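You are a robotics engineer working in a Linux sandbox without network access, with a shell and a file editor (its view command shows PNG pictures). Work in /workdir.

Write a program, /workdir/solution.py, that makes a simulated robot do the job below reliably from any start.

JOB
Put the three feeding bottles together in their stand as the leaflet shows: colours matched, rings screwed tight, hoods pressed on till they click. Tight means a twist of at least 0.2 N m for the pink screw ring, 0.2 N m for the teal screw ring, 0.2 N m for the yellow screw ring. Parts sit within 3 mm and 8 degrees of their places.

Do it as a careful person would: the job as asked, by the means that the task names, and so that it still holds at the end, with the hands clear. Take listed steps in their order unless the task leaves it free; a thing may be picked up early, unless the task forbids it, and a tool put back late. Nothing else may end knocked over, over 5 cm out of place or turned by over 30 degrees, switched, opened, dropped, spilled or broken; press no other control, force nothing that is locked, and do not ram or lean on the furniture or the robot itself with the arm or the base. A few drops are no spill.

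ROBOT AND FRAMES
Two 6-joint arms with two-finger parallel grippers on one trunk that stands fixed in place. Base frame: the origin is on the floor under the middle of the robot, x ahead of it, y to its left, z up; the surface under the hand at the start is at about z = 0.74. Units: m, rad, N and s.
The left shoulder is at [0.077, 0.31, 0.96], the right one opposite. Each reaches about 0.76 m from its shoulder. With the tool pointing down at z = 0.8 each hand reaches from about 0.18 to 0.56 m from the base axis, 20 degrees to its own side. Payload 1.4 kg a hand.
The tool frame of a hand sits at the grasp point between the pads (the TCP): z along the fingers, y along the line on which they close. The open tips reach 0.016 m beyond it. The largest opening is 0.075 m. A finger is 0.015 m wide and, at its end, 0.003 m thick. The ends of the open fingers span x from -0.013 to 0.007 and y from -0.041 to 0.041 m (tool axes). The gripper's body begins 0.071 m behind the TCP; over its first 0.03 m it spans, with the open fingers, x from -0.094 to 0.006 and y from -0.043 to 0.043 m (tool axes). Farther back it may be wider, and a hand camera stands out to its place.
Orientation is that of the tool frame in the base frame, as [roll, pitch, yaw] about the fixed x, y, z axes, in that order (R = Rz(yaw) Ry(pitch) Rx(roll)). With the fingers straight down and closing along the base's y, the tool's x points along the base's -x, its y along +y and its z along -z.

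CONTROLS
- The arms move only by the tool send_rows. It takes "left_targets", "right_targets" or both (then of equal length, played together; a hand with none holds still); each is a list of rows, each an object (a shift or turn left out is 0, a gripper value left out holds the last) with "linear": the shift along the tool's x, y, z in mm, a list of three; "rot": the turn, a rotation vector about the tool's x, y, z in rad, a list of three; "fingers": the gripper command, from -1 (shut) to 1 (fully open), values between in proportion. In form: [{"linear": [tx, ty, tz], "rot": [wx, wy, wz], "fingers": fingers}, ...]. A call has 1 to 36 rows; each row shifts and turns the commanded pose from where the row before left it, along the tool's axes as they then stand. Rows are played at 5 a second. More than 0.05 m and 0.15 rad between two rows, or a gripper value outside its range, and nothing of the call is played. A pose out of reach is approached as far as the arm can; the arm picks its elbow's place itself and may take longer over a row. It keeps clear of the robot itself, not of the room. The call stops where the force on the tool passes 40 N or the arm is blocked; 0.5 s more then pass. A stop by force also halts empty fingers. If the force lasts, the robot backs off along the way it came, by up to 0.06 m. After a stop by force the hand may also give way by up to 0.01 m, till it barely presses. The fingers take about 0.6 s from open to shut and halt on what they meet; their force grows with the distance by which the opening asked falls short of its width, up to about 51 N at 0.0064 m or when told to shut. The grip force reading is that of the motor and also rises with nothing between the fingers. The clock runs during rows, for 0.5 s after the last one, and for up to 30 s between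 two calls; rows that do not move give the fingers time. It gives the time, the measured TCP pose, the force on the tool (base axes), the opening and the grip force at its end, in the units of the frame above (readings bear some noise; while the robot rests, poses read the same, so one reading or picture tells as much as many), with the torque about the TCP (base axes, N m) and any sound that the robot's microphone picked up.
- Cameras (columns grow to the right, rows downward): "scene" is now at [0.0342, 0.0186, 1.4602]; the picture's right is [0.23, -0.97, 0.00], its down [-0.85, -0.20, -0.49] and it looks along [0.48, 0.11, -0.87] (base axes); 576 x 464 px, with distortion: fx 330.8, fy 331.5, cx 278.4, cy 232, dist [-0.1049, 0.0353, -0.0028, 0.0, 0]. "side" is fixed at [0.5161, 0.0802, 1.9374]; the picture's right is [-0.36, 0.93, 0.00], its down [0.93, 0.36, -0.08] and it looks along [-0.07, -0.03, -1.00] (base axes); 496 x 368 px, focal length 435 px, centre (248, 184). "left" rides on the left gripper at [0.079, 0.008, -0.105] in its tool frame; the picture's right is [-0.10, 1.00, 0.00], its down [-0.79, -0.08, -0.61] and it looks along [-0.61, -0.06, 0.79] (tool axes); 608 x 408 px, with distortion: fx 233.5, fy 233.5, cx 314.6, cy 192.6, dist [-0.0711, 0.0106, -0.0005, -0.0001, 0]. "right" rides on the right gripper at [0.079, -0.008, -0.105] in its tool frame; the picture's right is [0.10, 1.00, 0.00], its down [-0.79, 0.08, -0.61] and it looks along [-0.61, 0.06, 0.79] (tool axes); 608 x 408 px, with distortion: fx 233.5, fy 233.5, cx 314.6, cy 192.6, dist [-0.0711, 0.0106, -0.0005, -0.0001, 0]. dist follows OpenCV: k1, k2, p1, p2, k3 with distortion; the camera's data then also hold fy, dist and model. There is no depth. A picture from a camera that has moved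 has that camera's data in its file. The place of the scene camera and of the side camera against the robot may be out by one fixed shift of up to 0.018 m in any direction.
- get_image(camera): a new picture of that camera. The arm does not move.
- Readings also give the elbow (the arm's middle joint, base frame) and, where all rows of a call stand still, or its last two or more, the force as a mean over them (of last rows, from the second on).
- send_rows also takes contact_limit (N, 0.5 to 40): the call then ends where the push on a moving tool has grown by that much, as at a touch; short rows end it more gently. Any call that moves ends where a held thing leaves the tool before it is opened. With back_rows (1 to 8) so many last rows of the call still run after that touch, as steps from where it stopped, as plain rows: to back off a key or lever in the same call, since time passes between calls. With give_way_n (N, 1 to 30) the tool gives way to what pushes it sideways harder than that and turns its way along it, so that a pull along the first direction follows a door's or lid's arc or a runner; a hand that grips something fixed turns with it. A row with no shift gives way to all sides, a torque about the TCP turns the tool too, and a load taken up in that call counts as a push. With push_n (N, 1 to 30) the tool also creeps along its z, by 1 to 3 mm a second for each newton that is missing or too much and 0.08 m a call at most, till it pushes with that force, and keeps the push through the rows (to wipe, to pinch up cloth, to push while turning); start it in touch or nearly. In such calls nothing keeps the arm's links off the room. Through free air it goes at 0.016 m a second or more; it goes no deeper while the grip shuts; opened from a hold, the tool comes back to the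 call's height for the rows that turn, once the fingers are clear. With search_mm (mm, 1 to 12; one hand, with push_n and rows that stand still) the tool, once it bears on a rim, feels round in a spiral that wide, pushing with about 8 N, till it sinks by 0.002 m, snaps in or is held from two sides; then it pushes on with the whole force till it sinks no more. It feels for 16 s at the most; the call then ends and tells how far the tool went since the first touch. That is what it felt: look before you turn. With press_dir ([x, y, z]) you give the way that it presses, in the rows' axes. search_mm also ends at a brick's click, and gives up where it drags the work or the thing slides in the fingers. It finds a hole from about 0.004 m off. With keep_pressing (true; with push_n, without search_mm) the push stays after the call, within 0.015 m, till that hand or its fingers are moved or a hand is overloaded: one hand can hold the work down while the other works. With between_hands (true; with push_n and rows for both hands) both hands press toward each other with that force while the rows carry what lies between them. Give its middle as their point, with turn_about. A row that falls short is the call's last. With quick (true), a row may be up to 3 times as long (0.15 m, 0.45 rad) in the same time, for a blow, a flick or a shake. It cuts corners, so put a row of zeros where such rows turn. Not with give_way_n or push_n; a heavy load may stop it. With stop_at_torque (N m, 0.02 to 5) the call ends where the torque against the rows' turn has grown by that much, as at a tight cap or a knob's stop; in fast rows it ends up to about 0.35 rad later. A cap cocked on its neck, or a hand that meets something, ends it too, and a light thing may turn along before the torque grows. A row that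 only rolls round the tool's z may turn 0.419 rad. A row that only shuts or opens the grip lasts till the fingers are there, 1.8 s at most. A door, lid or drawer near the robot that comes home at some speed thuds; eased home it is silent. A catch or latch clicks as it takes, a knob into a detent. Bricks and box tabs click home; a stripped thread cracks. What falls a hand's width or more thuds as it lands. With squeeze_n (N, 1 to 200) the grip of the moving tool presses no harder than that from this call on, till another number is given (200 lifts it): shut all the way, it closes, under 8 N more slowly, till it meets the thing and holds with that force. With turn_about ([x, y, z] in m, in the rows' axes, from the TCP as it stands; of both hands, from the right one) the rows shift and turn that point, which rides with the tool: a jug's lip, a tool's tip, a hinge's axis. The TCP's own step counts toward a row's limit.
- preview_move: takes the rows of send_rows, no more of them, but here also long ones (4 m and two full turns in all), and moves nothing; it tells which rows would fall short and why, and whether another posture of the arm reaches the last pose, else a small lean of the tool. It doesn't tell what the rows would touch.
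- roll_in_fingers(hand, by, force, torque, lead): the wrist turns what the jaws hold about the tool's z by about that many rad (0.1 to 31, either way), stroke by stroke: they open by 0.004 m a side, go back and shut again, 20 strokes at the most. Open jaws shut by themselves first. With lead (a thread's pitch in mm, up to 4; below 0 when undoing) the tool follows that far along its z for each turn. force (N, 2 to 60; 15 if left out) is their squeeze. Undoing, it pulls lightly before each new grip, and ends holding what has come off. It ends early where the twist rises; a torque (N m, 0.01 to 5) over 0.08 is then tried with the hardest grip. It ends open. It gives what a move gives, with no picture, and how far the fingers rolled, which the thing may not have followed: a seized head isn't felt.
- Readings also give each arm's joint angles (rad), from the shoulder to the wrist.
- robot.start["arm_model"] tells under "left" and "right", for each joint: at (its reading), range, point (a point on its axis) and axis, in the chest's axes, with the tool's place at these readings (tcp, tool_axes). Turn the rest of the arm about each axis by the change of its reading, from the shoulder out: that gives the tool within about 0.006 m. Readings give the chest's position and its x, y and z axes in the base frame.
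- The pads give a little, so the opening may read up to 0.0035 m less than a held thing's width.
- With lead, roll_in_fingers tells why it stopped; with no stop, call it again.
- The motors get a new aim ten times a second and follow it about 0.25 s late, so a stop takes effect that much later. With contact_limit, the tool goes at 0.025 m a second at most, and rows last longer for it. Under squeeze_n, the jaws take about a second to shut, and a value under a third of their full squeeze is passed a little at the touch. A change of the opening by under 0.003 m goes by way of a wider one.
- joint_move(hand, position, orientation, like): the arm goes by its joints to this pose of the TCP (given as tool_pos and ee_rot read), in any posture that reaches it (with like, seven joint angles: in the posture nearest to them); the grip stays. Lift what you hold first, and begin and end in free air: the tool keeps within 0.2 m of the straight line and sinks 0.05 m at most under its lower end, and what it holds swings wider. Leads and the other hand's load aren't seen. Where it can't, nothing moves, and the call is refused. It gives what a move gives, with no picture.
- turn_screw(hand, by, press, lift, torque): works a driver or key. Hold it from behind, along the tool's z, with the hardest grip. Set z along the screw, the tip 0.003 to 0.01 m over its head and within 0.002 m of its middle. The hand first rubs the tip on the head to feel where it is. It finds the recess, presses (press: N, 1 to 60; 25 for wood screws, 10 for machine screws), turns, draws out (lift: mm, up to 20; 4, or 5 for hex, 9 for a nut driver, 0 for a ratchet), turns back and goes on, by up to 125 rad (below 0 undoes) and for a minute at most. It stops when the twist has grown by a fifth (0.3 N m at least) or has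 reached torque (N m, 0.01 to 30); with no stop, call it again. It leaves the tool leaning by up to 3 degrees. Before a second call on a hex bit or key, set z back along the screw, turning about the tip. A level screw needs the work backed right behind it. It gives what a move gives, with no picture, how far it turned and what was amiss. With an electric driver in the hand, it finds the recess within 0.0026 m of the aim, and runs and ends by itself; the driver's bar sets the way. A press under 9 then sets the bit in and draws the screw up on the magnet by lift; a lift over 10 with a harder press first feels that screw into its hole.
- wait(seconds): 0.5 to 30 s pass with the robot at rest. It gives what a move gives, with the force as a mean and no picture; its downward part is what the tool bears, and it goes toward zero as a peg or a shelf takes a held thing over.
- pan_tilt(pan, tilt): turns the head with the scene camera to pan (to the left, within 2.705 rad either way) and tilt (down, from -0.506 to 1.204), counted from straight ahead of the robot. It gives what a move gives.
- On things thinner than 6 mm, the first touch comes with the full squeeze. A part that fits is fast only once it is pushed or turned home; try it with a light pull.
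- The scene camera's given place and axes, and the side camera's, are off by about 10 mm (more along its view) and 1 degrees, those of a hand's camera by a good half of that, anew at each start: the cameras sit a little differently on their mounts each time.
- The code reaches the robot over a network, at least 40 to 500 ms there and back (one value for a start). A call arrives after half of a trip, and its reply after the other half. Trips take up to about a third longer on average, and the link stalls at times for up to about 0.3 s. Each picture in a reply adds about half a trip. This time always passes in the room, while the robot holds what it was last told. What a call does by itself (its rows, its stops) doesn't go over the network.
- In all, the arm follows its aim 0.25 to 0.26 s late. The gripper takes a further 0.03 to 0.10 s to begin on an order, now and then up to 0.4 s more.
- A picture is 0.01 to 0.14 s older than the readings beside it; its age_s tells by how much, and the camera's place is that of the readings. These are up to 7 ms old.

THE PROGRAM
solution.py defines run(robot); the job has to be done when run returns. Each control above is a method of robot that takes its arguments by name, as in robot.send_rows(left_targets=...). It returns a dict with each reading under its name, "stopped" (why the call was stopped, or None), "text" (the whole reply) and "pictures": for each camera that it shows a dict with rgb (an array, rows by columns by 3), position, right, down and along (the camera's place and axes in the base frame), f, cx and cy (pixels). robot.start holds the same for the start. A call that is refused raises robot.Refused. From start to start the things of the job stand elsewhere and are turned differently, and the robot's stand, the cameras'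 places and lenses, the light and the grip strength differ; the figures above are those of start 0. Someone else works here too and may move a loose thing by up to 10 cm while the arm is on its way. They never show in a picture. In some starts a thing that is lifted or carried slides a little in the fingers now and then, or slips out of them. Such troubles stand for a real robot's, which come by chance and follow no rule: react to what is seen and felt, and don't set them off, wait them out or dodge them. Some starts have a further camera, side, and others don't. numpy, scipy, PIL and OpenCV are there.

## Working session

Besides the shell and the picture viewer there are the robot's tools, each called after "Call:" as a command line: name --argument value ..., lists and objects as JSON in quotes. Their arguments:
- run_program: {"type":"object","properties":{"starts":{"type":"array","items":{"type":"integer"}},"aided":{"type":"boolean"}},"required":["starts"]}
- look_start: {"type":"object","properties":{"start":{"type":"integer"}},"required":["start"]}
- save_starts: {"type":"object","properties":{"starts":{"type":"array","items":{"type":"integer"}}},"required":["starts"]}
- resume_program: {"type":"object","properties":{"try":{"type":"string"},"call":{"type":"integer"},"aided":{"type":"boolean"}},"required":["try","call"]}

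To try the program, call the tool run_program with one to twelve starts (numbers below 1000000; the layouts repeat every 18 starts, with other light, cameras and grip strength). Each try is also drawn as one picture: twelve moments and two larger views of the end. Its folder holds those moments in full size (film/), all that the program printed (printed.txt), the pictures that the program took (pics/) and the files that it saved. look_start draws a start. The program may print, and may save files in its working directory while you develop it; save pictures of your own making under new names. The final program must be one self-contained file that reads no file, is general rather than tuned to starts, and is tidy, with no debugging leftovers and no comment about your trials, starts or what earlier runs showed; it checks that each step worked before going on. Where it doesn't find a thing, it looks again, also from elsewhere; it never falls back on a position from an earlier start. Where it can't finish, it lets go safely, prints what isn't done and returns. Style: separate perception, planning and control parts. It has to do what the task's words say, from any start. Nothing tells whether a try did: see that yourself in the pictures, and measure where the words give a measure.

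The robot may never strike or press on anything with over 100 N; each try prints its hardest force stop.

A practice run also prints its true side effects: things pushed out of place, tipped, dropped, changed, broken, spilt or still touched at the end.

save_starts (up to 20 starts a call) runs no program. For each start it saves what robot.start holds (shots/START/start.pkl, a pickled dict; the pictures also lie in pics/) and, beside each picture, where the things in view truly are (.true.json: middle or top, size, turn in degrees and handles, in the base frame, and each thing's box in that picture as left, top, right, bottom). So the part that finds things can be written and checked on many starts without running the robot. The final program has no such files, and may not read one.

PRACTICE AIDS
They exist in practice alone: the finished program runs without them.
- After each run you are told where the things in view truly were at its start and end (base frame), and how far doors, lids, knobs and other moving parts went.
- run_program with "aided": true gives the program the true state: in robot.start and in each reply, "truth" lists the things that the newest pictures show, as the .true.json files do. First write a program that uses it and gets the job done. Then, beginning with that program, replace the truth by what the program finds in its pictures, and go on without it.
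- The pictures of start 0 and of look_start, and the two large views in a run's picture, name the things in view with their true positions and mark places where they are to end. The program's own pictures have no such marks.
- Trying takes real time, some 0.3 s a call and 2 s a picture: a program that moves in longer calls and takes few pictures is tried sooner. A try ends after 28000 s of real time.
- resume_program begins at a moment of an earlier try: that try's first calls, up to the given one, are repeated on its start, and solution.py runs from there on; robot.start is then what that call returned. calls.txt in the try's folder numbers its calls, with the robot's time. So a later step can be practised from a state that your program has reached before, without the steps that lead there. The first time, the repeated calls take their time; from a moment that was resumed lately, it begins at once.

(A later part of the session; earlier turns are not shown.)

```bash
cd /workdir && ls && cat kin.py cal.py tr.py
```

```text
__pycache__
ba0.pkl
ba14.pkl
cal.py
ex.py
fit0.pkl
fit14.pkl
geo.py
kin.py
m1.py
m2.py
m3.py
m4.py
m5.py
m6.py
m7.py
m8.py
m9.py
mont.py
off.py
pics
probe.py
runs
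shots
solution.py
start0
t1.py
t2.py
t3.py
th.pkl
tr.py
v
import numpy as np
from math import sin,cos,atan2,acos,asin,hypot,pi,sqrt
def rx(a): c,s=cos(a),sin(a); return np.array([[1,0,0],[0,c,-s],[0,s,c]])
def ry(a): c,s=cos(a),sin(a); return np.array([[c,0,s],[0,1,0],[-s,0,c]])
def rz(a): c,s=cos(a),sin(a); return np.array([[c,-s,0],[s,c,0],[0,0,1]])
T0=np.array([[0,0,1.],[0,1,0],[-1,0,0]])
BASE={'left':np.array([.06,.3,.96]),'right':np.array([.06,-.3,.96])}
def canon(h,r):
    s=-1 if h=='left' else 1
    return np.array([s*r[0],r[1],r[3]-pi/2,r[4],-s*(r[5]-pi/2),s*r[6]])
LO=np.array([-2.5,-1.536,-1.536,-1.536,-1.536,-2.059]);HI=np.array([2.5,2.059,1.483,1.536,1.536,2.059])
def fk(h,q):
    R=rz(q[0]);p=BASE[h]+R@[.02,0,0]
    R=R@ry(q[1]);p=p+R@[0,0,.264]
    R=R@ry(q[2]);p=p+R@[.245,0,.06]
    R=R@ry(q[3]);p=p+R@[.074,0,0]
    R=R@rz(q[4])@rx(q[5]);p=p+R@[.1663,0,-.044]
    return p,R@T0
def ik(h,p,R,m=0.03):
    F=R@T0.T; W=p-F@[.1663,0,-.044]-BASE[h]
    q0=atan2(W[1],W[0]); G=rz(-q0)@F
    q4=asin(np.clip(G[1,0],-1,1)); s=atan2(-G[2,0],G[0,0]); q5=atan2(-G[1,2],G[1,1])
    x=hypot(W[0],W[1])-.02-.074*cos(s); z=W[2]+.074*sin(s)
    a,b=.264,hypot(.245,.06); d=hypot(x,z)
    if d>a+b-.002 or d<.1: return None
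    q1=atan2(x,z)-acos((a*a+d*d-b*b)/(2*a*d))
    q2=pi-acos((a*a+b*b-d*d)/(2*a*b))-atan2(.245,.06)
    q=np.array([q0,q1,q2,s-q1-q2,q4,q5])
    if (q<LO+m).any() or (q>HI-m).any(): return None
    return q
from kin import *
from scipy.spatial.transform import Rotation as Rot
def rv(w): return Rot.from_rotvec(w).as_matrix()
def frames(h,q):
    R=rz(q[0]);o=[BASE[h]];ax=[R[:,2]];p=BASE[h]+R@[.02,0,0];o.append(p);ax.append(R[:,1])
    R=R@ry(q[1]);p=p+R@[0,0,.264];o.append(p);ax.append(R[:,1])
    R=R@ry(q[2]);p=p+R@[.245,0,.06];o.append(p);ax.append(R[:,1])
    R=R@ry(q[3]);p=p+R@[.074,0,0];o.append(p);ax.append(R[:,2])
    R=R@rz(q[4])@rx(q[5]);o.append(p);ax.append(R[:,0])
    o=np.array(o);ax=np.array(ax)
    C=np.array([o[0],(o[1]+o[2])/2,(o[2]+o[3])/2,(o[3]+o[4])/2,p+R@[.02,0,0],p+R@[.08,0,-.005]]);m=np.triu(np.tile([0,1.4,1,.45,.4,.6],(6,1)))
    r=m@C-m.sum(1)[:,None]*o
    return o,ax,9.81*(r[:,0]*ax[:,1]-r[:,1]*ax[:,0])
NAMES=['mt']*3+['mr']*3+['bt']*3+['br']*2+['off']*6+['comp']*6+['gain']*6+['back']*6
SIG=np.array([5]*3+[12]*3+[4]*3+[15]*2+[30]*6+[1e-3,2,4,15,15,15]+[5]*6+[2]*6)/1000
def true_tool(h,q,th,e=np.zeros(6)):
    tau=frames(h,q)[2];p,R=fk(h,q+th[11:17]+th[17:23]*tau+th[23:29]*q+th[29:35]*e);B=rv([th[9],th[10],0])
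    return BASE[h]+th[6:9]+B@(p-BASE[h]),B@R
import json,glob,pickle
def truth(i):
    out={}
    for f in glob.glob(f'shots/{i}/pics/*.true.json'):
        for t in json.load(open(f))['things']:
            out[(t['name'],tuple(t['centre']))]=t
    return sorted(out.values(),key=lambda t:t['name'].split()[::-1])
if __name__=='__main__':
  for i in range(18):
    T=truth(i)
    d=pickle.load(open(f'shots/{i}/start.pkl','rb'))
    print('==',i,len(T),d['left_tool_pos'],d['right_tool_pos'],d['chest position'],list(d['pictures']))
    if i<4:
      for t in T: print('  ',t['name'],t['centre'],t['size'],t['yaw'],t['tilt'],{k:v for k,v in t.items() if k not in('name','centre','size','yaw','tilt','box','foot_top_z')})
```

```bash
cd /workdir && cat ex.py probe.py off.py geo.py
```

```text
import sys; sys.path.insert(0,'/workdir')
from probe import *
from cal import *
TH=pickle.load(open('/workdir/th.pkl','rb'))
LOG=None
def log(*a):
    global LOG
    if LOG is None: LOG=open('log.txt','w')
    print(*a,file=LOG,flush=True)
np.set_printoptions(suppress=True,linewidth=200)
class X(P):
    def __init__(s,robot,start):
        super().__init__(robot); s.th={h:TH[start,h] for h in BASE}
        s.up={h:np.array([4,14,2,9,8,3])/1000 for h in BASE}; s.dn={h:-np.array([4,9,15,5,8,12])/1000 for h in BASE}
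    def call(s,name,**k):
        o=super().call(name,**k)
        if name!='get_image':
            ex={a:b for a,b in o.items() if a not in s.r.start and 'allow' not in a and 'mean' not in a and 'so far' not in a}
            if ex: log('   !',ex)
            for h in BASE:
                if any(h in a and 'commanded pose is now' in str(b) for a,b in o.items()): s.cmd[h]=s.pose(h)
        return o
    def q(s,h): return ik(h,*s.pose(h),m=-1)
    def tp(s,h): return true_tool(h,s.q(h),s.th[h])
    def rep(s,h):
        o=s.last; p,R=s.tp(h)
        log(len(s.log)-1,h[0],'t%.0f'%o['clock'],np.round(p*1000,1),'e',np.round((s.q(h)-ik(h,*s.cmd[h],m=-1))*1000).astype(int),'F',o[h+'_force'],'T',o[h+'_wrist_torque'],'gap',o[h+'_finger_gap'],o[h+'_grip_force'])
    def inv(s,h,p,R):
        p=np.array(p,float);a,A=p,R
        for _ in range(5):
            q=ik(h,a,A,-1); b,B=true_tool(h,q,s.th[h]); a=a+p-b; A=R@B.T@A
        assert (q>LO).all() and (q<HI).all(),q
        return q
    def jgo(s,h,q,f=None,**k):
        q0=ik(h,*s.cmd[h],m=-1); n=max(1,int(np.ceil(np.abs(q-q0).max()/0.08))); rows=[]
        for i in range(1,n+1): rows+=s.rows(h,*fk(h,q0+(q-q0)*i/n),step=0.048,astep=0.145,f=f)
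        for i in range(0,len(rows),36): o=s.call('send_rows',**{h+'_targets':rows[i:i+36]},**k)
        return o
    def mv(s,h,p,R,n=0,f=None,**k):
        q=s.inv(h,p,R);E=[]
        for it in range(n+1):
            q0=s.q(h);d=q-q0
            c=q+np.where(d>.0012,s.up[h],np.where(d<-.0012,s.dn[h],(s.up[h]+s.dn[h])/2))
            o=s.jgo(h,c,f,**k); q1=s.q(h)
            if o['stopped']: break
            if it and not k:
                s.up[h]=np.where(d>.0012,s.up[h]+.5*(q-q1),s.up[h]);s.dn[h]=np.where(d<-.0012,s.dn[h]+.5*(q-q1),s.dn[h])
            e=s.tp(h)[0]-p;E.append(np.round(e*1000,1).tolist())
            if np.abs(e).max()<.0007: break
        s.rep(h)
        if n: log('     ',E)
        return o
    def down(s,h,p,R,dz,step=.005,**k):
        n=int(round(dz/step))
        for i in range(1,n+1):
            o=s.mv(h,np.array(p)-[0,0,dz*i/n],R,**k)
            if o['stopped']: break
    def tr(s,key,cam=None):
        o=s.pic(cam) if cam else s.last
        for t in o['truth']:
            if key in t['name'] and 'hood' not in t['name'] or key==t['name']:
                if key in('teat','straw') and t['centre'][1]<-.05: continue
                log('   T',t['name'],t['centre'],t['yaw'],t['tilt'])
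def az(h,p): return np.degrees(np.arctan2(p[1]-BASE[h][1],p[0]-BASE[h][0]))
Z=np.array([0,0,1.])
import glob
class Y(X):
    def __init__(s,robot,start,res=None):
        s.cmds=[None]
        super().__init__(robot,start); s.base=0
        if res:
            d=glob.glob('/workdir/runs/%s*'%res[0])[0]; s.base=res[1]
            try: b,C=pickle.load(open(d+'/cmds.pkl','rb')); s.cmd=dict(C[res[1]-b])
            except FileNotFoundError:
                L=pickle.load(open(d+'/log.pkl','rb'));s.last=L[0][2];s.cmd={h:s.pose(h) for h in BASE};s.last=robot.start
                for n,k,o in L[1:res[1]+1]:
                    for h in BASE:
                        for r in k.get(h+'_targets',[]):
                            p,R=s.cmd[h];s.cmd[h]=(p+R@np.array(r.get('linear',[0,0,0]))/1000,R@rv(r.get('rot',[0,0,0])))
    def call(s,name,**k):
        o=super().call(name,**k); s.cmds.append(dict(s.cmd)); return o
    def save(s):
        super().save(); pickle.dump((s.base,s.cmds),open('cmds.pkl','wb'))
    def rep(s,h):
        o=s.last; p,R=s.tp(h)
        log(len(s.log)-1+s.base,h[0],'t%.0f'%o['clock'],np.round(p*1000,1),'e',np.round((s.q(h)-ik(h,*s.cmd[h],m=-1))*1000).astype(int),'F',o[h+'_force'],'T',o[h+'_wrist_torque'],'gap',o[h+'_finger_gap'],o[h+'_grip_force'])
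    def seq(s,h,qs,still=0,**k):
        rows=[]
        for q in qs: rows+=s.rows(h,*fk(h,q),step=.048,astep=.145)
        rows+=[dict(linear=[0,0,0])]*still
        for i in range(0,len(rows),36): o=s.call('send_rows',**{h+'_targets':rows[i:i+36]},**k)
        return o
    def path(s,h,poses,**k):
        q0=s.q(h);qs=[]
        for p,R in poses:
            q=s.inv(h,p,R);d=np.clip((q-q0)/.0007,-1,1);q0=q
            qs.append(q+(s.up[h]+s.dn[h])/2+d*(s.up[h]-s.dn[h])/2)
        o=s.seq(h,qs,**k);s.rep(h);return o
    def tru(s,name,near=None):
        T=[t for t in s.last['truth'] if name in t['name']]
        if near is not None: T=sorted(T,key=lambda t:np.linalg.norm(np.array(t['centre'])-near))[:1]
        for t in T: log('   T',t['name'],t['centre'],t['yaw'],t['tilt'],{k:v for k,v in t.items() if k not in('name','centre','size','yaw','tilt','foot_top_z')} or '')
        return T
    def trim(s,h,p,a=np.zeros(3),n=4,tol=.0004):
        f=np.array([4.5,14,11,7.5,7.5,6])/1000;E=[]
        if not hasattr(s,'bias'): s.bias={g:np.array([0,-2,-5,3,-1,3])/1000 for g in BASE}
        for it in range(n+1):
            q=s.q(h);t,R=s.tp(h);x=t+R@a;e=(p-x)[:2];E.append(np.round(e*1000,1).tolist())
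            if np.linalg.norm(e)<tol or it==n: break
            o,ax,_=frames(h,q);J=np.cross(ax,x-o).T[:2];d=np.zeros(6);d[3:5]=np.linalg.solve(J[:,3:5],e)
            d[np.abs(d)<.001]=0
            s.seq(h,[q+d+s.bias[h]+np.sign(d)*f]);E.append(('j',np.round(d[3:5]*1000).astype(int).tolist(),np.round((s.q(h)-q)*1000).astype(int).tolist()))
        log('   trim',*E)
    def st(s):
        T={t['name']:t for t in s.last['truth']}
        log('      ',*['%s %s y%d t%d |'%(k.split()[-1],np.round(np.array(T[k]['centre'])*1000).astype(int),T[k]['yaw'],T[k]['tilt']) for k in('teal screw ring','teal feeding bottle','teal handle collar','white bottle stand') if k in T])
    KP=np.array([80,80,80,10,10,10.]);CO=np.array([1,1,1,8.5,8.5,8.5])/1000
    def load(s,h,q,x,F,M):
        o,ax,_=frames(h,q);return np.cross(ax,x-o)@F+ax@M
    def press(s,h,items,x,**k):
        q0=s.q(h);qs=[]
        for i,(p,R,N,M) in enumerate(items):
            q=s.inv(h,p,R);d=np.clip((q-q0)/.002,-1,1)*(i>0);q0=q;tau=s.load(h,q,x,-N*Z if np.ndim(N)==0 else N,-M*Z if np.ndim(M)==0 else M)
            qs.append(q+d*np.array([4.5,14,11,7.5,7.5,6])/1000+tau*(1/s.KP+s.CO))
        o=s.seq(h,qs,**k);s.rep(h);q=s.q(h)
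        log('       want',np.round(tau,2),'got',np.round(-s.load(h,q,s.pose(h)[0],o.get(h+'_mean force',o[h+'_force']),o[h+'_wrist_torque']),2),'rot',np.round(Rot.from_matrix(s.tp(h)[1]@R.T).as_rotvec(degrees=True),1));return o
    def sync(s,h):
        p,R=s.pose(h);s.cmd[h]=(p,R);s.call('joint_move',hand=h,position=p.tolist(),orientation=s.last[h+'_ee_rot']);s.rep(h)
import numpy as np, time, pickle
from scipy.spatial.transform import Rotation as Rot
DOWN=np.diag([-1.,1,-1])
def Rz(a): return Rot.from_euler('z',a).as_matrix()
def Ry(a): return Rot.from_euler('y',a).as_matrix()
def tool(yaw=0,tilt=0,roll=0):
    return Rz(np.radians(yaw))@Ry(-np.radians(tilt))@DOWN@Rz(np.radians(roll))
class P:
    def __init__(s,robot):
        s.r=robot; s.last=robot.start; s.log=[('start',{},robot.start)]
        s.cmd={h:s.pose(h) for h in('left','right')}
    def pose(s,h):
        return np.array(s.last[h+'_tool_pos']),Rot.from_euler('xyz',s.last[h+'_ee_rot']).as_matrix()
    def call(s,name,**k):
        t=time.time(); o=getattr(s.r,name)(**k)
        if 'left_tool_pos' in o: s.last=o
        s.log.append((name,k,o)); s.dt=time.time()-t
        return o
    def rows(s,h,p,R,step=0.03,astep=0.12,still=0,f=None):
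        p0,R0=s.cmd[h]; p=np.array(p,float)
        w=Rot.from_matrix(R0.T@R).as_rotvec()
        n=max(1,int(np.ceil(max(np.linalg.norm(p-p0)/step,np.linalg.norm(w)/astep))))
        rows=[]
        for i in range(n):
            Ri=R0@Rot.from_rotvec(w*i/n).as_matrix()
            rows.append(dict(linear=(Ri.T@(p-p0)/n*1000).tolist(),rot=(w/n).tolist()))
        if f is not None: rows[0]['fingers']=f
        rows+=[dict(linear=[0,0,0])]*still
        s.cmd[h]=(p,R)
        return rows
    def go(s,h,p,R=None,step=0.03,astep=0.12,still=0,f=None,**k):
        if R is None: R=s.cmd[h][1]
        rows=s.rows(h,p,R,step,astep,still,f)
        for i in range(0,len(rows),36):
            o=s.call('send_rows',**{h+'_targets':rows[i:i+36]},**k)
            if o['stopped']: break
        s.rep(h); return o
    def grip(s,h,f,**k):
        o=s.call('send_rows',**{h+'_targets':[dict(fingers=f),{'linear':[0,0,0]}]},**k); s.rep(h); return o
    def rep(s,h):
        o=s.last; p,R=s.pose(h); pc,Rc=s.cmd[h]
        print(len(s.log)-1,h[0],'t%.1f'%o['clock'],'rt%.1f'%s.dt,p,'err',np.round((p-pc)*1000,1),np.round(np.degrees(Rot.from_matrix(R@Rc.T).as_rotvec()),1),'F',o[h+'_force'],'T',o[h+'_wrist_torque'],'gap',o[h+'_finger_gap'],o[h+'_grip_force'],o['stopped'] or '')
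    def pic(s,c):
        o=s.call('get_image',camera=c); return o
    def save(s):
        pickle.dump(s.log,open('log.pkl','wb'))
import numpy as np, cv2, pickle
from scipy.spatial.transform import Rotation as Rot
from kin import *
from tr import truth
np.set_printoptions(precision=4,suppress=True,linewidth=170)
class Cam:
    def __init__(s,p):
        s.rgb=p['rgb']; s.t=np.array(p['position'],float)
        s.R=Rot.from_matrix(np.c_[p['right'],p['down'],p['along']]).as_matrix()
        s.K=np.array([[p['f'],0,p['cx']],[0,p.get('fy',p['f']),p['cy']],[0,0,1]]); s.d=np.array(p.get('dist',[0]*5),float)
    def proj(s,P,R=None,t=None):
        c=(np.atleast_2d(P)-(s.t if t is None else t))@(s.R if R is None else R)
        return s.pc(c)
    def pc(s,c):
        z=np.maximum(c[:,2],1e-3);x=c[:,0]/z;y=c[:,1]/z;r=x*x+y*y;k=s.d
        g=1+k[0]*r+k[1]*r*r
        return np.c_[s.K[0,0]*(x*g+2*k[2]*x*y+k[3]*(r+2*x*x))+s.K[0,2],s.K[1,1]*(y*g+k[2]*(r+2*y*y)+2*k[3]*x*y)+s.K[1,2]]
    def ray(s,uv):
        n=cv2.undistortPointsIter(np.array(uv,float).reshape(-1,1,2),s.K,s.d,None,None,(3,30,1e-6))[:,0]
        return np.c_[n,np.ones(len(n))]@s.R.T
    def plane(s,uv,z):
        d=s.ray(uv); return s.t+d*((z-s.t[2])/d[:,2])[:,None]
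def pics(run):
    L=pickle.load(open(f'runs/{run}/log.pkl','rb')); out=[]; last=L[0][2]
    for i,(n,k,o) in enumerate(L):
        if 'left_tool_pos' in o: last=o
        for c,p in o['pictures'].items():
            C=Cam(p);C.name=c;C.i=i;C.last=last;C.truth=o.get('truth')
            if c in BASE: C.q=canon(c,last[c+'_joint angles']);C.tp=np.array(last[c+'_tool_pos']);C.tR=Rot.from_euler('xyz',last[c+'_ee_rot']).as_matrix()
            out.append(C)
    return out
def ortho(C,z,x0=.15,x1=1.15,y0=-.6,y1=.85,res=.001):
    X,Y=np.meshgrid(np.arange(x1,x0,-res),np.arange(y1,y0,-res),indexing='ij')
    uv=C.proj(np.c_[X.ravel(),Y.ravel(),np.full(X.size,z)]).reshape(*X.shape,2).astype('f')
    return cv2.remap(C.rgb,uv,None,cv2.INTER_CUBIC)
def grid(ims,cols,out='v/a.png'):
    H=max(i.shape[0] for i in ims);W=max(i.shape[1] for i in ims)
    g=np.zeros(((len(ims)+cols-1)//cols*H,cols*W,3),np.uint8)
    for k,i in enumerate(ims): g[k//cols*H:k//cols*H+i.shape[0],k%cols*W:k%cols*W+i.shape[1]]=i
    cv2.imwrite(out,g[...,::-1])
from off import *
def lathe(profile,at=(0,0,0),n=40):
    pr=np.array(profile,float)/1000;a=np.linspace(0,2*pi,n,endpoint=False)
    return np.stack([np.outer(pr[:,0],np.cos(a)),np.outer(pr[:,0],np.sin(a)),np.outer(pr[:,1],np.ones(n))],-1)+np.array(at)/1000
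def tube(path,r,n=12):
    p=np.array([(x,0,z) for x,z in path])/1000;t=np.gradient(p,axis=0);t/=np.linalg.norm(t,axis=1)[:,None]
    a=np.linspace(0,2*pi,n,endpoint=False);y=np.array([0,1.,0])
    g=p[:,None]+r/1000*(np.cos(a)[:,None]*np.cross(y,t)[:,None]+np.sin(a)[:,None]*y)
    return np.concatenate([p[:1,None]+0*g[:1],g,p[-1:,None]+0*g[:1]])
def slab(L,W,H,r):
    o=np.array([[sx*(L/2-r)+r*cos(a),sy*(W/2-r)+r*sin(a)] for k,(sx,sy) in enumerate([(1,1),(-1,1),(-1,-1),(1,-1)]) for a in np.linspace(k*pi/2,(k+1)*pi/2,5)])
    return np.array([np.c_[o*s,np.full(len(o),z)] for s,z in((0,0),(1,0),(1,H),(0,H))])/1000
class Shape:
    def __init__(s,*grids,step=.004):
        Q=[];E=[]
        for g in grids:
            h=np.roll(g,-1,1);q=np.stack([g[:-1],h[:-1],h[1:],g[1:]],2)
            n=np.cross(q[:,:,2]-q[:,:,0],q[:,:,3]-q[:,:,1]);n/=np.linalg.norm(n,axis=2)[...,None]+1e-15
            Q.append(np.concatenate([q,n[:,:,None]],2).reshape(-1,5,3))
            E.append(np.stack([g[1:-1],h[1:-1],n[:-1],n[1:]],2).reshape(-1,4,3))
            E.append(np.stack([g[:-1],g[1:],n,np.roll(n,1,1)],2).reshape(-1,4,3))
        Q=np.concatenate(Q);E=np.concatenate(E);E=E[(E[:,2]*E[:,3]).sum(1)<.9999]
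        s.quads,s.fn=Q[:,:4],Q[:,4]
        k=np.maximum(1,np.round(np.linalg.norm(E[:,1]-E[:,0],axis=1)/step)).astype(int)
        t=np.concatenate([(np.arange(m)+.5)/m for m in k]);E=np.repeat(E,k,0)
        s.d=(E[:,1]-E[:,0]);s.p=E[:,0]+t[:,None]*s.d;s.d/=np.repeat(k,k)[:,None];s.n1,s.n2=E[:,2],E[:,3]
    def rim(s,eye):
        v=eye-s.p;m=(v*s.n1).sum(1)*(v*s.n2).sum(1)<0
        return s.p[m],s.d[m],(s.n1+s.n2)[m]
    def mask(s,c,R,t):
        eye=R.T@(c.t-t);q=s.quads[((eye-s.quads[:,0])*s.fn).sum(1)>0]
        P=(q.reshape(-1,3)@R.T+t-c.t)@c.R;ok=((P[:,2]>.02)&(np.hypot(P[:,0],P[:,1])<2.6*P[:,2])).reshape(-1,4).all(1)
        u=np.round(c.pc(P).reshape(-1,4,2)[ok]*16).astype(np.int32);m=np.zeros(c.rgb.shape[:2],np.uint8)
        for a in u: cv2.fillConvexPoly(m,a,1,8,4)
        return m
PROF=dict(
 bottle=[(0,0),(26,0),(28,3),(28,98),(26,102),(20.5,103),(20.5,124),(0,124)],
 straw=[(0,0),(3.3,0),(3.3,60),(8,60),(15,65),(18,70),(21,70),(21,72),(12.5,72),(12.5,82),(0,82)],
 teat=[(0,0),(21,0),(21,2),(16.5,2),(16.5,12),(14,20),(8,26),(4.5,29),(6.2,34),(5.5,38),(3.5,40),(0,40)],
 ring=[(22,0),(28.5,0),(28.5,13),(25,14),(25,20),(17.5,20),(17.5,17),(22,17),(22,0),(28.5,0)],
 hood=[(0,0),(28,0),(28,10),(26,28),(21,42),(12,50),(0,52)])
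H=[(27,52),(42,51),(51,43),(53,26),(50,12),(43,3)]
SH={k:Shape(lathe(v)) for k,v in PROF.items()}
SH['collar']=Shape(lathe([(22,49),(28,49),(28,55),(22,55),(22,49),(28,49)]),tube(H,4),tube([(-x,z) for x,z in H],4))
SH['stand']=Shape(slab(370,85,28,12),step=.01)
def disc(r): return Shape(lathe([(0,0),(r,0),(r,.1),(0,.1)],n=24))
SH['dot']=disc(7.5)
def outline(c,shape,R,t,mask):
    p,d,n=shape.rim(R.T@(c.t-t));p=p@R.T+t;d=d@R.T;n=n@R.T
    pc=(p-c.t)@c.R;ok=(pc[:,2]>.02)&(np.hypot(pc[:,0],pc[:,1])<2*pc[:,2]);p,d,n=p[ok],d[ok],n[ok]
    u=c.proj(p);T=c.proj(p+d*.1)-u;L=np.linalg.norm(T,axis=1)+1e-9;N=np.c_[T[:,1],-T[:,0]]/L[:,None]
    N*=np.sign(((c.proj(p+n*1e-3)-u)*N).sum(1))[:,None]
    h,w=mask.shape;ok=(u[:,0]>5)&(u[:,0]<w-6)&(u[:,1]>5)&(u[:,1]<h-6)
    ok[ok]=at(mask,(u+1.6*N)[ok])==0
    return p[ok],u[ok],N[ok],L[ok]*10
def at(m,u):
    i=np.round(u).astype(int);return m[np.clip(i[...,1],0,m.shape[0]-1),np.clip(i[...,0],0,m.shape[1]-1)]
def tpose(t):
    k=t['name'].split()[-1];R=rz(np.radians(t['yaw']));return k,R,np.array(t['centre'])-[0,0,t['size'][2]/2]
```

```bash
cd /workdir && cat m3.py m7.py mont.py && ls runs/004_start0 runs/004_start0/pics | head -80 && cat solution.py
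```

```text
from geo import *
import sys
from scipy.optimize import least_squares
def objs(s):
    O=[]
    for t in truth(s):
        if t['tilt']>0: continue
        k,R,p=tpose(t);O.append((k,R,p))
        if k=='stand':
            for w in(-.125,0,.125):
                for e in(-.0375,.0375): O.append(('dot',R,p+R@[w+e,-.0275,.028]))
    return O
def gmask(H):
    g=np.array([c.rgb.astype('f').max(2)/c.rgb[340:,250:380].mean() for c in H]);m=(np.percentile(g,70,axis=0)<1.75).astype(np.uint8);m[:140]=0
    return cv2.dilate(cv2.morphologyEx(m,cv2.MORPH_CLOSE,np.ones((25,25))),np.ones((13,13)))
def contours(c,O,gm):
    M=[SH[k].mask(c,R,p) for k,R,p in O];out=[]
    for i,(k,R,p) in enumerate(O):
        P,u,N,L=outline(c,SH[k],R,p,M[i]);ok=at(gm,u)==0
        for j,(k2,_,p2) in enumerate(O):
            if j!=i and k2 not in('stand','dot'): ok&=at(M[j],u)==0
        out.append((P[ok],u[ok],N[ok],np.full(ok.sum(),i)))
    return [np.concatenate(a) for a in zip(*out)]
def edges(F,u,N,w):
    s=np.arange(-w-1,w+1.01,.5);pr=cv2.remap(F,(u[:,None]+s[None,:,None]*N[:,None]).astype('f'),None,cv2.INTER_CUBIC,borderMode=cv2.BORDER_REPLICATE)
    g=np.linalg.norm(pr[:,2:]-pr[:,:-2],axis=2);s=s[1:-1];i=np.clip(g.argmax(1),1,len(s)-2);r=np.arange(len(u))
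    a,b,d=g[r,i-1],g[r,i],g[r,i+1];ok=(b>=a)&(b>=d)&(b>2)
    return s[i]+.25*(a-d)/np.minimum(a-2*b+d,-1e-6),ok
def fit(c,O,gm):
    c.R0,c.t0=c.R.copy(),c.t.copy()
    F=cv2.GaussianBlur(cv2.cvtColor(c.rgb.astype('f')/255,cv2.COLOR_RGB2Lab),(0,0),.7);c.F=F
    P,u,N,I=contours(c,O,gm)
    if len(P)<150: return False
    G=cv2.GaussianBlur(F*np.float32([.5,1,1]),(0,0),1.5);gx=cv2.Sobel(G,-1,1,0);gy=cv2.Sobel(G,-1,0,1)
    best=(-1,);g=np.radians(np.arange(-5.6,5.7,.8));k=max(1,len(P)//250);pc=(P[::k]-c.t)@c.R;n=N[::k]
    W=np.array(np.meshgrid(g,g,g)).reshape(3,-1).T;RR=Rot.from_rotvec(W).as_matrix()
    uu=c.pc((pc@RR).reshape(-1,3)).reshape(len(W),-1,2)
    sc=np.minimum(np.linalg.norm(at(gx,uu)*n[:,:1]+at(gy,uu)*n[:,1:],axis=2),50).sum(1);c.R=c.R@RR[sc.argmax()]
    for w in(7,5,3,2,2):
        P,u,N,I=contours(c,O,gm);d,ok=edges(F,u,N,w);P,u,N,d,I=P[ok],u[ok],N[ok],d[ok],I[ok]
        f=lambda x:np.r_[((c.proj(P,c.R@Rot.from_rotvec(x[3:]).as_matrix(),c.t+x[:3])-u)*N).sum(1)-d,(c.t+x[:3]-c.t0)/.02]
        s=least_squares(f,np.zeros(6),loss='cauchy',f_scale=w/4,x_scale=.001);c.R=c.R@Rot.from_rotvec(s.x[3:]).as_matrix();c.t=c.t+s.x[:3]
    c.obs=(P,u+d[:,None]*N,N,I);c.res=s.fun[:-3];c.cov=np.linalg.inv(s.jac.T@s.jac)
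    return True
if __name__=='__main__':
  for run,s in(('004_start14',14),('004_start0',0)):
    A=pics(run);O=objs(s);ims=[];good=[]
    for h in BASE:
        Hh=[c for c in A if c.name==h];gm=gmask(Hh)
        for c in Hh:
            if not fit(c,O,gm): continue
            good.append(c)
            im=cv2.resize(c.rgb,None,fx=1.5,fy=1.5)
            for p in c.proj(c.obs[0]): cv2.circle(im,tuple(np.round((p+.5)*1.5-.5).astype(int).tolist()),0,(255,0,0))
            ims.append(im);del c.F
    print(np.round([np.median(np.abs(c.res)) for c in good],2))
    pickle.dump(good,open(f'fit{s}.pkl','wb'))
    if s==14: grid(ims[1::9],2)
from off import *
from cal import *
from scipy.optimize import least_squares
out={}
for s in(14,0):
  G=pickle.load(open(f'ba{s}.pkl','rb'))
  for h in BASE:
    H=[c for c in G if c.name==h and c.mres<.4];prev=None
    for c in H:
        c.W=np.linalg.cholesky(np.linalg.inv(np.linalg.inv(c.info)+np.diag([.0003]*3+[.001]*3)**2)).T
        c.q=ik(h,c.tp,c.tR,-1);c.e=np.zeros(6) if prev is None else np.tanh((c.q-prev)/.01);prev=c.q
    def res(th,c):
        p,R=true_tool(h,c.q,th,c.e);t=p+R@(c.tR.T@(c.t0-c.tp)+th[:3]);Rc=R@rv(th[3:6])@c.tR.T@c.R0
        return np.r_[c.t-t,Rot.from_matrix(c.R@Rc.T).as_rotvec()]
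    r=least_squares(lambda th:np.concatenate([c.W@res(th,c) for c in H]+[th/SIG]),np.zeros(35),loss='soft_l1',f_scale=2,x_scale=SIG)
    E=np.array([res(r.x,c) for c in H]);print(s,h,np.round(np.median(np.abs(E),0)*1480,2),np.round(np.sqrt((r.fun**2).mean()),2));out[s,h]=r.x;sd=np.sqrt(np.diag(np.linalg.inv(r.jac.T@r.jac)))
for i,n in enumerate(NAMES): print(n,np.round([v[i]*1000 for v in out.values()],1),'+-%.1f'%(sd[i]*1000))
pickle.dump(out,open('th.pkl','wb'))
import cv2,sys,numpy as np
# usage: mont.py out cols scale [crop=x0,y0,x1,y1] [rot] files...
a=sys.argv[1:]; out,cols,sc=a[0],int(a[1]),float(a[2]); a=a[3:]
crop=None; rot=False
if a[0].startswith('crop='): crop=list(map(int,a[0][5:].split(','))); a=a[1:]
if a[0]=='rot': rot=True; a=a[1:]
ims=[]
for f in a:
    im=cv2.imread(f)
    if crop: im=im[crop[1]:crop[3],crop[0]:crop[2]]
    if rot: im=im[::-1,::-1]
    im=cv2.resize(im,None,fx=sc,fy=sc,interpolation=cv2.INTER_CUBIC if sc>1 else cv2.INTER_AREA)
    cv2.putText(im,f.split('/')[-1][:-4],(3,12),0,0.45,(255,255,255),1); ims.append(im)
H=max(i.shape[0] for i in ims);W=max(i.shape[1] for i in ims)
R=(len(ims)+cols-1)//cols
g=np.zeros((R*H,cols*W,3),np.uint8)
for k,i in enumerate(ims): g[k//cols*H:k//cols*H+i.shape[0],k%cols*W:k%cols*W+i.shape[1]]=i
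cv2.imwrite(out,g)
runs/004_start0:
calls.txt
film
film.png
log.pkl
pics
printed.txt
solution.py

runs/004_start0/pics:
000_left.json
000_left.png
000_right.json
000_right.png
000_scene.json
000_scene.png
000_side.json
000_side.png
005_scene.json
005_scene.png
007_scene.json
007_scene.png
009_scene.json
009_scene.png
011_left.json
011_left.png
014_left.json
014_left.png
016_left.json
016_left.png
019_left.json
019_left.png
022_left.json
022_left.png
024_left.json
024_left.png
027_left.json
027_left.png
030_left.json
030_left.png
033_left.json
033_left.png
035_left.json
035_left.png
038_left.json
038_left.png
041_left.json
041_left.png
043_left.json
043_left.png
046_left.json
046_left.png
048_left.json
048_left.png
051_left.json
051_left.png
053_left.json
053_left.png
056_left.json
056_left.png
058_left.json
058_left.png
061_left.json
061_left.png
063_left.json
063_left.png
066_left.json
066_left.png
068_left.json
068_left.png
071_left.json
071_left.png
073_left.json
073_left.png
076_left.json
076_left.png
097_right.json
097_right.png
100_right.json
100_right.png
import sys; sys.path.insert(0,'/workdir')
from ex import *
def run(robot):
    ring=robot.start['clock']>100
    s=Y(robot,14,('013',177) if ring else('006',17));h='left'
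    name,top,half,R,dep=('teal s',np.array([.459,.1252,.870]),.01,tool(60,0),.012) if ring else('teal f',np.array([.4598,.125,.768]),.062,tool(-24,15),.012)
    try:
        s.rep=lambda h:0
        s.pic(h);T=s.tru(name);t,Rt=s.tp(h);a=Rt.T@(np.array(T[0]['centre'])-half*Z-t);t=top-R@a
        for m in(1.5,3,4.5):
          for e in([1,0,0],[-1,0,0],[0,1,0],[0,-1,0]):
            p=t+np.array(e)*m/1000;s.mv(h,p+.03*Z,R);s.mv(h,p+(.018 if ring else .005)*Z,R,1)
            c=lambda:np.round((np.array([t for t in s.last['truth'] if name in t['name']][0]['centre'])-top-half*Z)*1000);c0=c()
            s.path(h,[(p+z*Z,R) for z in np.arange(.016 if ring else .003,-dep,-.002)])
            log(np.array(e)*m,c0,c(),s.last[h+'_force'])
        s.st()
    finally: s.save()
```

View /workdir/start0/pics/000_scene.png

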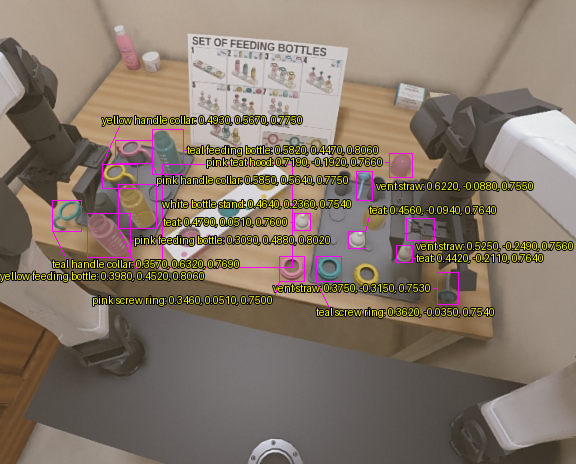

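```bash
cd /workdir && cat runs/004_start0/solution.py | head -60; python3 mont.py v/a.png 3 1 runs/004_start14/pics/00[579]_scene.png runs/004_start14/pics/0{14,30,46}_left.png  runs/004_start14/pics/1{00,16,32}_right.png 2>&1 | tail -3; ls runs/004_start14/pics/*right.png | tr '\n' ' '
```

```text
import numpy as np
from math import sin,cos,atan2,acos,asin,hypot,pi,sqrt
def rx(a): c,s=cos(a),sin(a); return np.array([[1,0,0],[0,c,-s],[0,s,c]])
def ry(a): c,s=cos(a),sin(a); return np.array([[c,0,s],[0,1,0],[-s,0,c]])
def rz(a): c,s=cos(a),sin(a); return np.array([[c,-s,0],[s,c,0],[0,0,1]])
T0=np.array([[0,0,1.],[0,1,0],[-1,0,0]])
BASE={'left':np.array([.06,.3,.96]),'right':np.array([.06,-.3,.96])}
def canon(h,r):
    s=-1 if h=='left' else 1
    return np.array([s*r[0],r[1],r[3]-pi/2,r[4],-s*(r[5]-pi/2),s*r[6]])
LO=np.array([-2.5,-1.536,-1.536,-1.536,-1.536,-2.059]);HI=np.array([2.5,2.059,1.483,1.536,1.536,2.059])
def fk(h,q):
    R=rz(q[0]);p=BASE[h]+R@[.02,0,0]
    R=R@ry(q[1]);p=p+R@[0,0,.264]
    R=R@ry(q[2]);p=p+R@[.245,0,.06]
    R=R@ry(q[3]);p=p+R@[.074,0,0]
    R=R@rz(q[4])@rx(q[5]);p=p+R@[.1663,0,-.044]
    return p,R@T0
def ik(h,p,R,m=0.03):
    F=R@T0.T; W=p-F@[.1663,0,-.044]-BASE[h]
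    q0=atan2(W[1],W[0]); G=rz(-q0)@F
    q4=asin(np.clip(G[1,0],-1,1)); s=atan2(-G[2,0],G[0,0]); q5=atan2(-G[1,2],G[1,1])
    x=hypot(W[0],W[1])-.02-.074*cos(s); z=W[2]+.074*sin(s)
    a,b=.264,hypot(.245,.06); d=hypot(x,z)
    if d>a+b-.002 or d<.1: return None
    q1=atan2(x,z)-acos((a*a+d*d-b*b)/(2*a*d))
    q2=pi-acos((a*a+b*b-d*d)/(2*a*b))-atan2(.245,.06)
    q=np.array([q0,q1,q2,s-q1-q2,q4,q5])
    if (q<LO+m).any() or (q>HI-m).any(): return None
    return q
import numpy as np, time, pickle
from scipy.spatial.transform import Rotation as Rot
DOWN=np.diag([-1.,1,-1])
def Rz(a): return Rot.from_euler('z',a).as_matrix()
def Ry(a): return Rot.from_euler('y',a).as_matrix()
def tool(yaw=0,tilt=0,roll=0):
    return Rz(np.radians(yaw))@Ry(-np.radians(tilt))@DOWN@Rz(np.radians(roll))
class P:
    def __init__(s,robot):
        s.r=robot; s.last=robot.start; s.log=[('start',{},robot.start)]
        s.cmd={h:s.pose(h) for h in('left','right')}
    def pose(s,h):
        return np.array(s.last[h+'_tool_pos']),Rot.from_euler('xyz',s.last[h+'_ee_rot']).as_matrix()
    def call(s,name,**k):
        t=time.time(); o=getattr(s.r,name)(**k)
        if 'left_tool_pos' in o: s.last=o
        s.log.append((name,k,o)); s.dt=time.time()-t
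        return o
    def rows(s,h,p,R,step=0.03,astep=0.12,still=0,f=None):
        p0,R0=s.cmd[h]; p=np.array(p,float)
        w=Rot.from_matrix(R0.T@R).as_rotvec()
        n=max(1,int(np.ceil(max(np.linalg.norm(p-p0)/step,np.linalg.norm(w)/astep))))
        rows=[]
        for i in range(n):
            Ri=R0@Rot.from_rotvec(w*i/n).as_matrix()
            rows.append(dict(linear=(Ri.T@(p-p0)/n*1000).tolist(),rot=(w/n).tolist()))
        if f is not None: rows[0]['fingers']=f
        rows+=[dict(linear=[0,0,0])]*still
        s.cmd[h]=(p,R)
        return rows
    im=cv2.resize(im,None,fx=sc,fy=sc,interpolation=cv2.INTER_CUBIC if sc>1 else cv2.INTER_AREA)
cv2.error: OpenCV(4.12.0) /io/opencv/modules/imgproc/src/resize.cpp:4208: error: (-215:Assertion failed) !ssize.empty() in function 'resize'

runs/004_start14/pics/000_right.png runs/004_start14/pics/098_right.png runs/004_start14/pics/101_right.png runs/004_start14/pics/103_right.png runs/004_start14/pics/106_right.png runs/004_start14/pics/108_right.png runs/004_start14/pics/110_right.png runs/004_start14/pics/113_right.png runs/004_start14/pics/115_right.png runs/004_start14/pics/118_right.png runs/004_start14/pics/120_right.png runs/004_start14/pics/123_right.png runs/004_start14/pics/125_right.png runs/004_start14/pics/127_right.png runs/004_start14/pics/130_right.png runs/004_start14/pics/132_right.png runs/004_start14/pics/134_right.png runs/004_start14/pics/137_right.png runs/004_start14/pics/139_right.png runs/004_start14/pics/141_right.png runs/004_start14/pics/144_right.png runs/004_start14/pics/146_right.png runs/004_start14/pics/150_right.png runs/004_start14/pics/152_right.png runs/004_start14/pics/154_right.png runs/004_start14/pics/157_right.png runs/004_start14/pics/159_right.png 
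```

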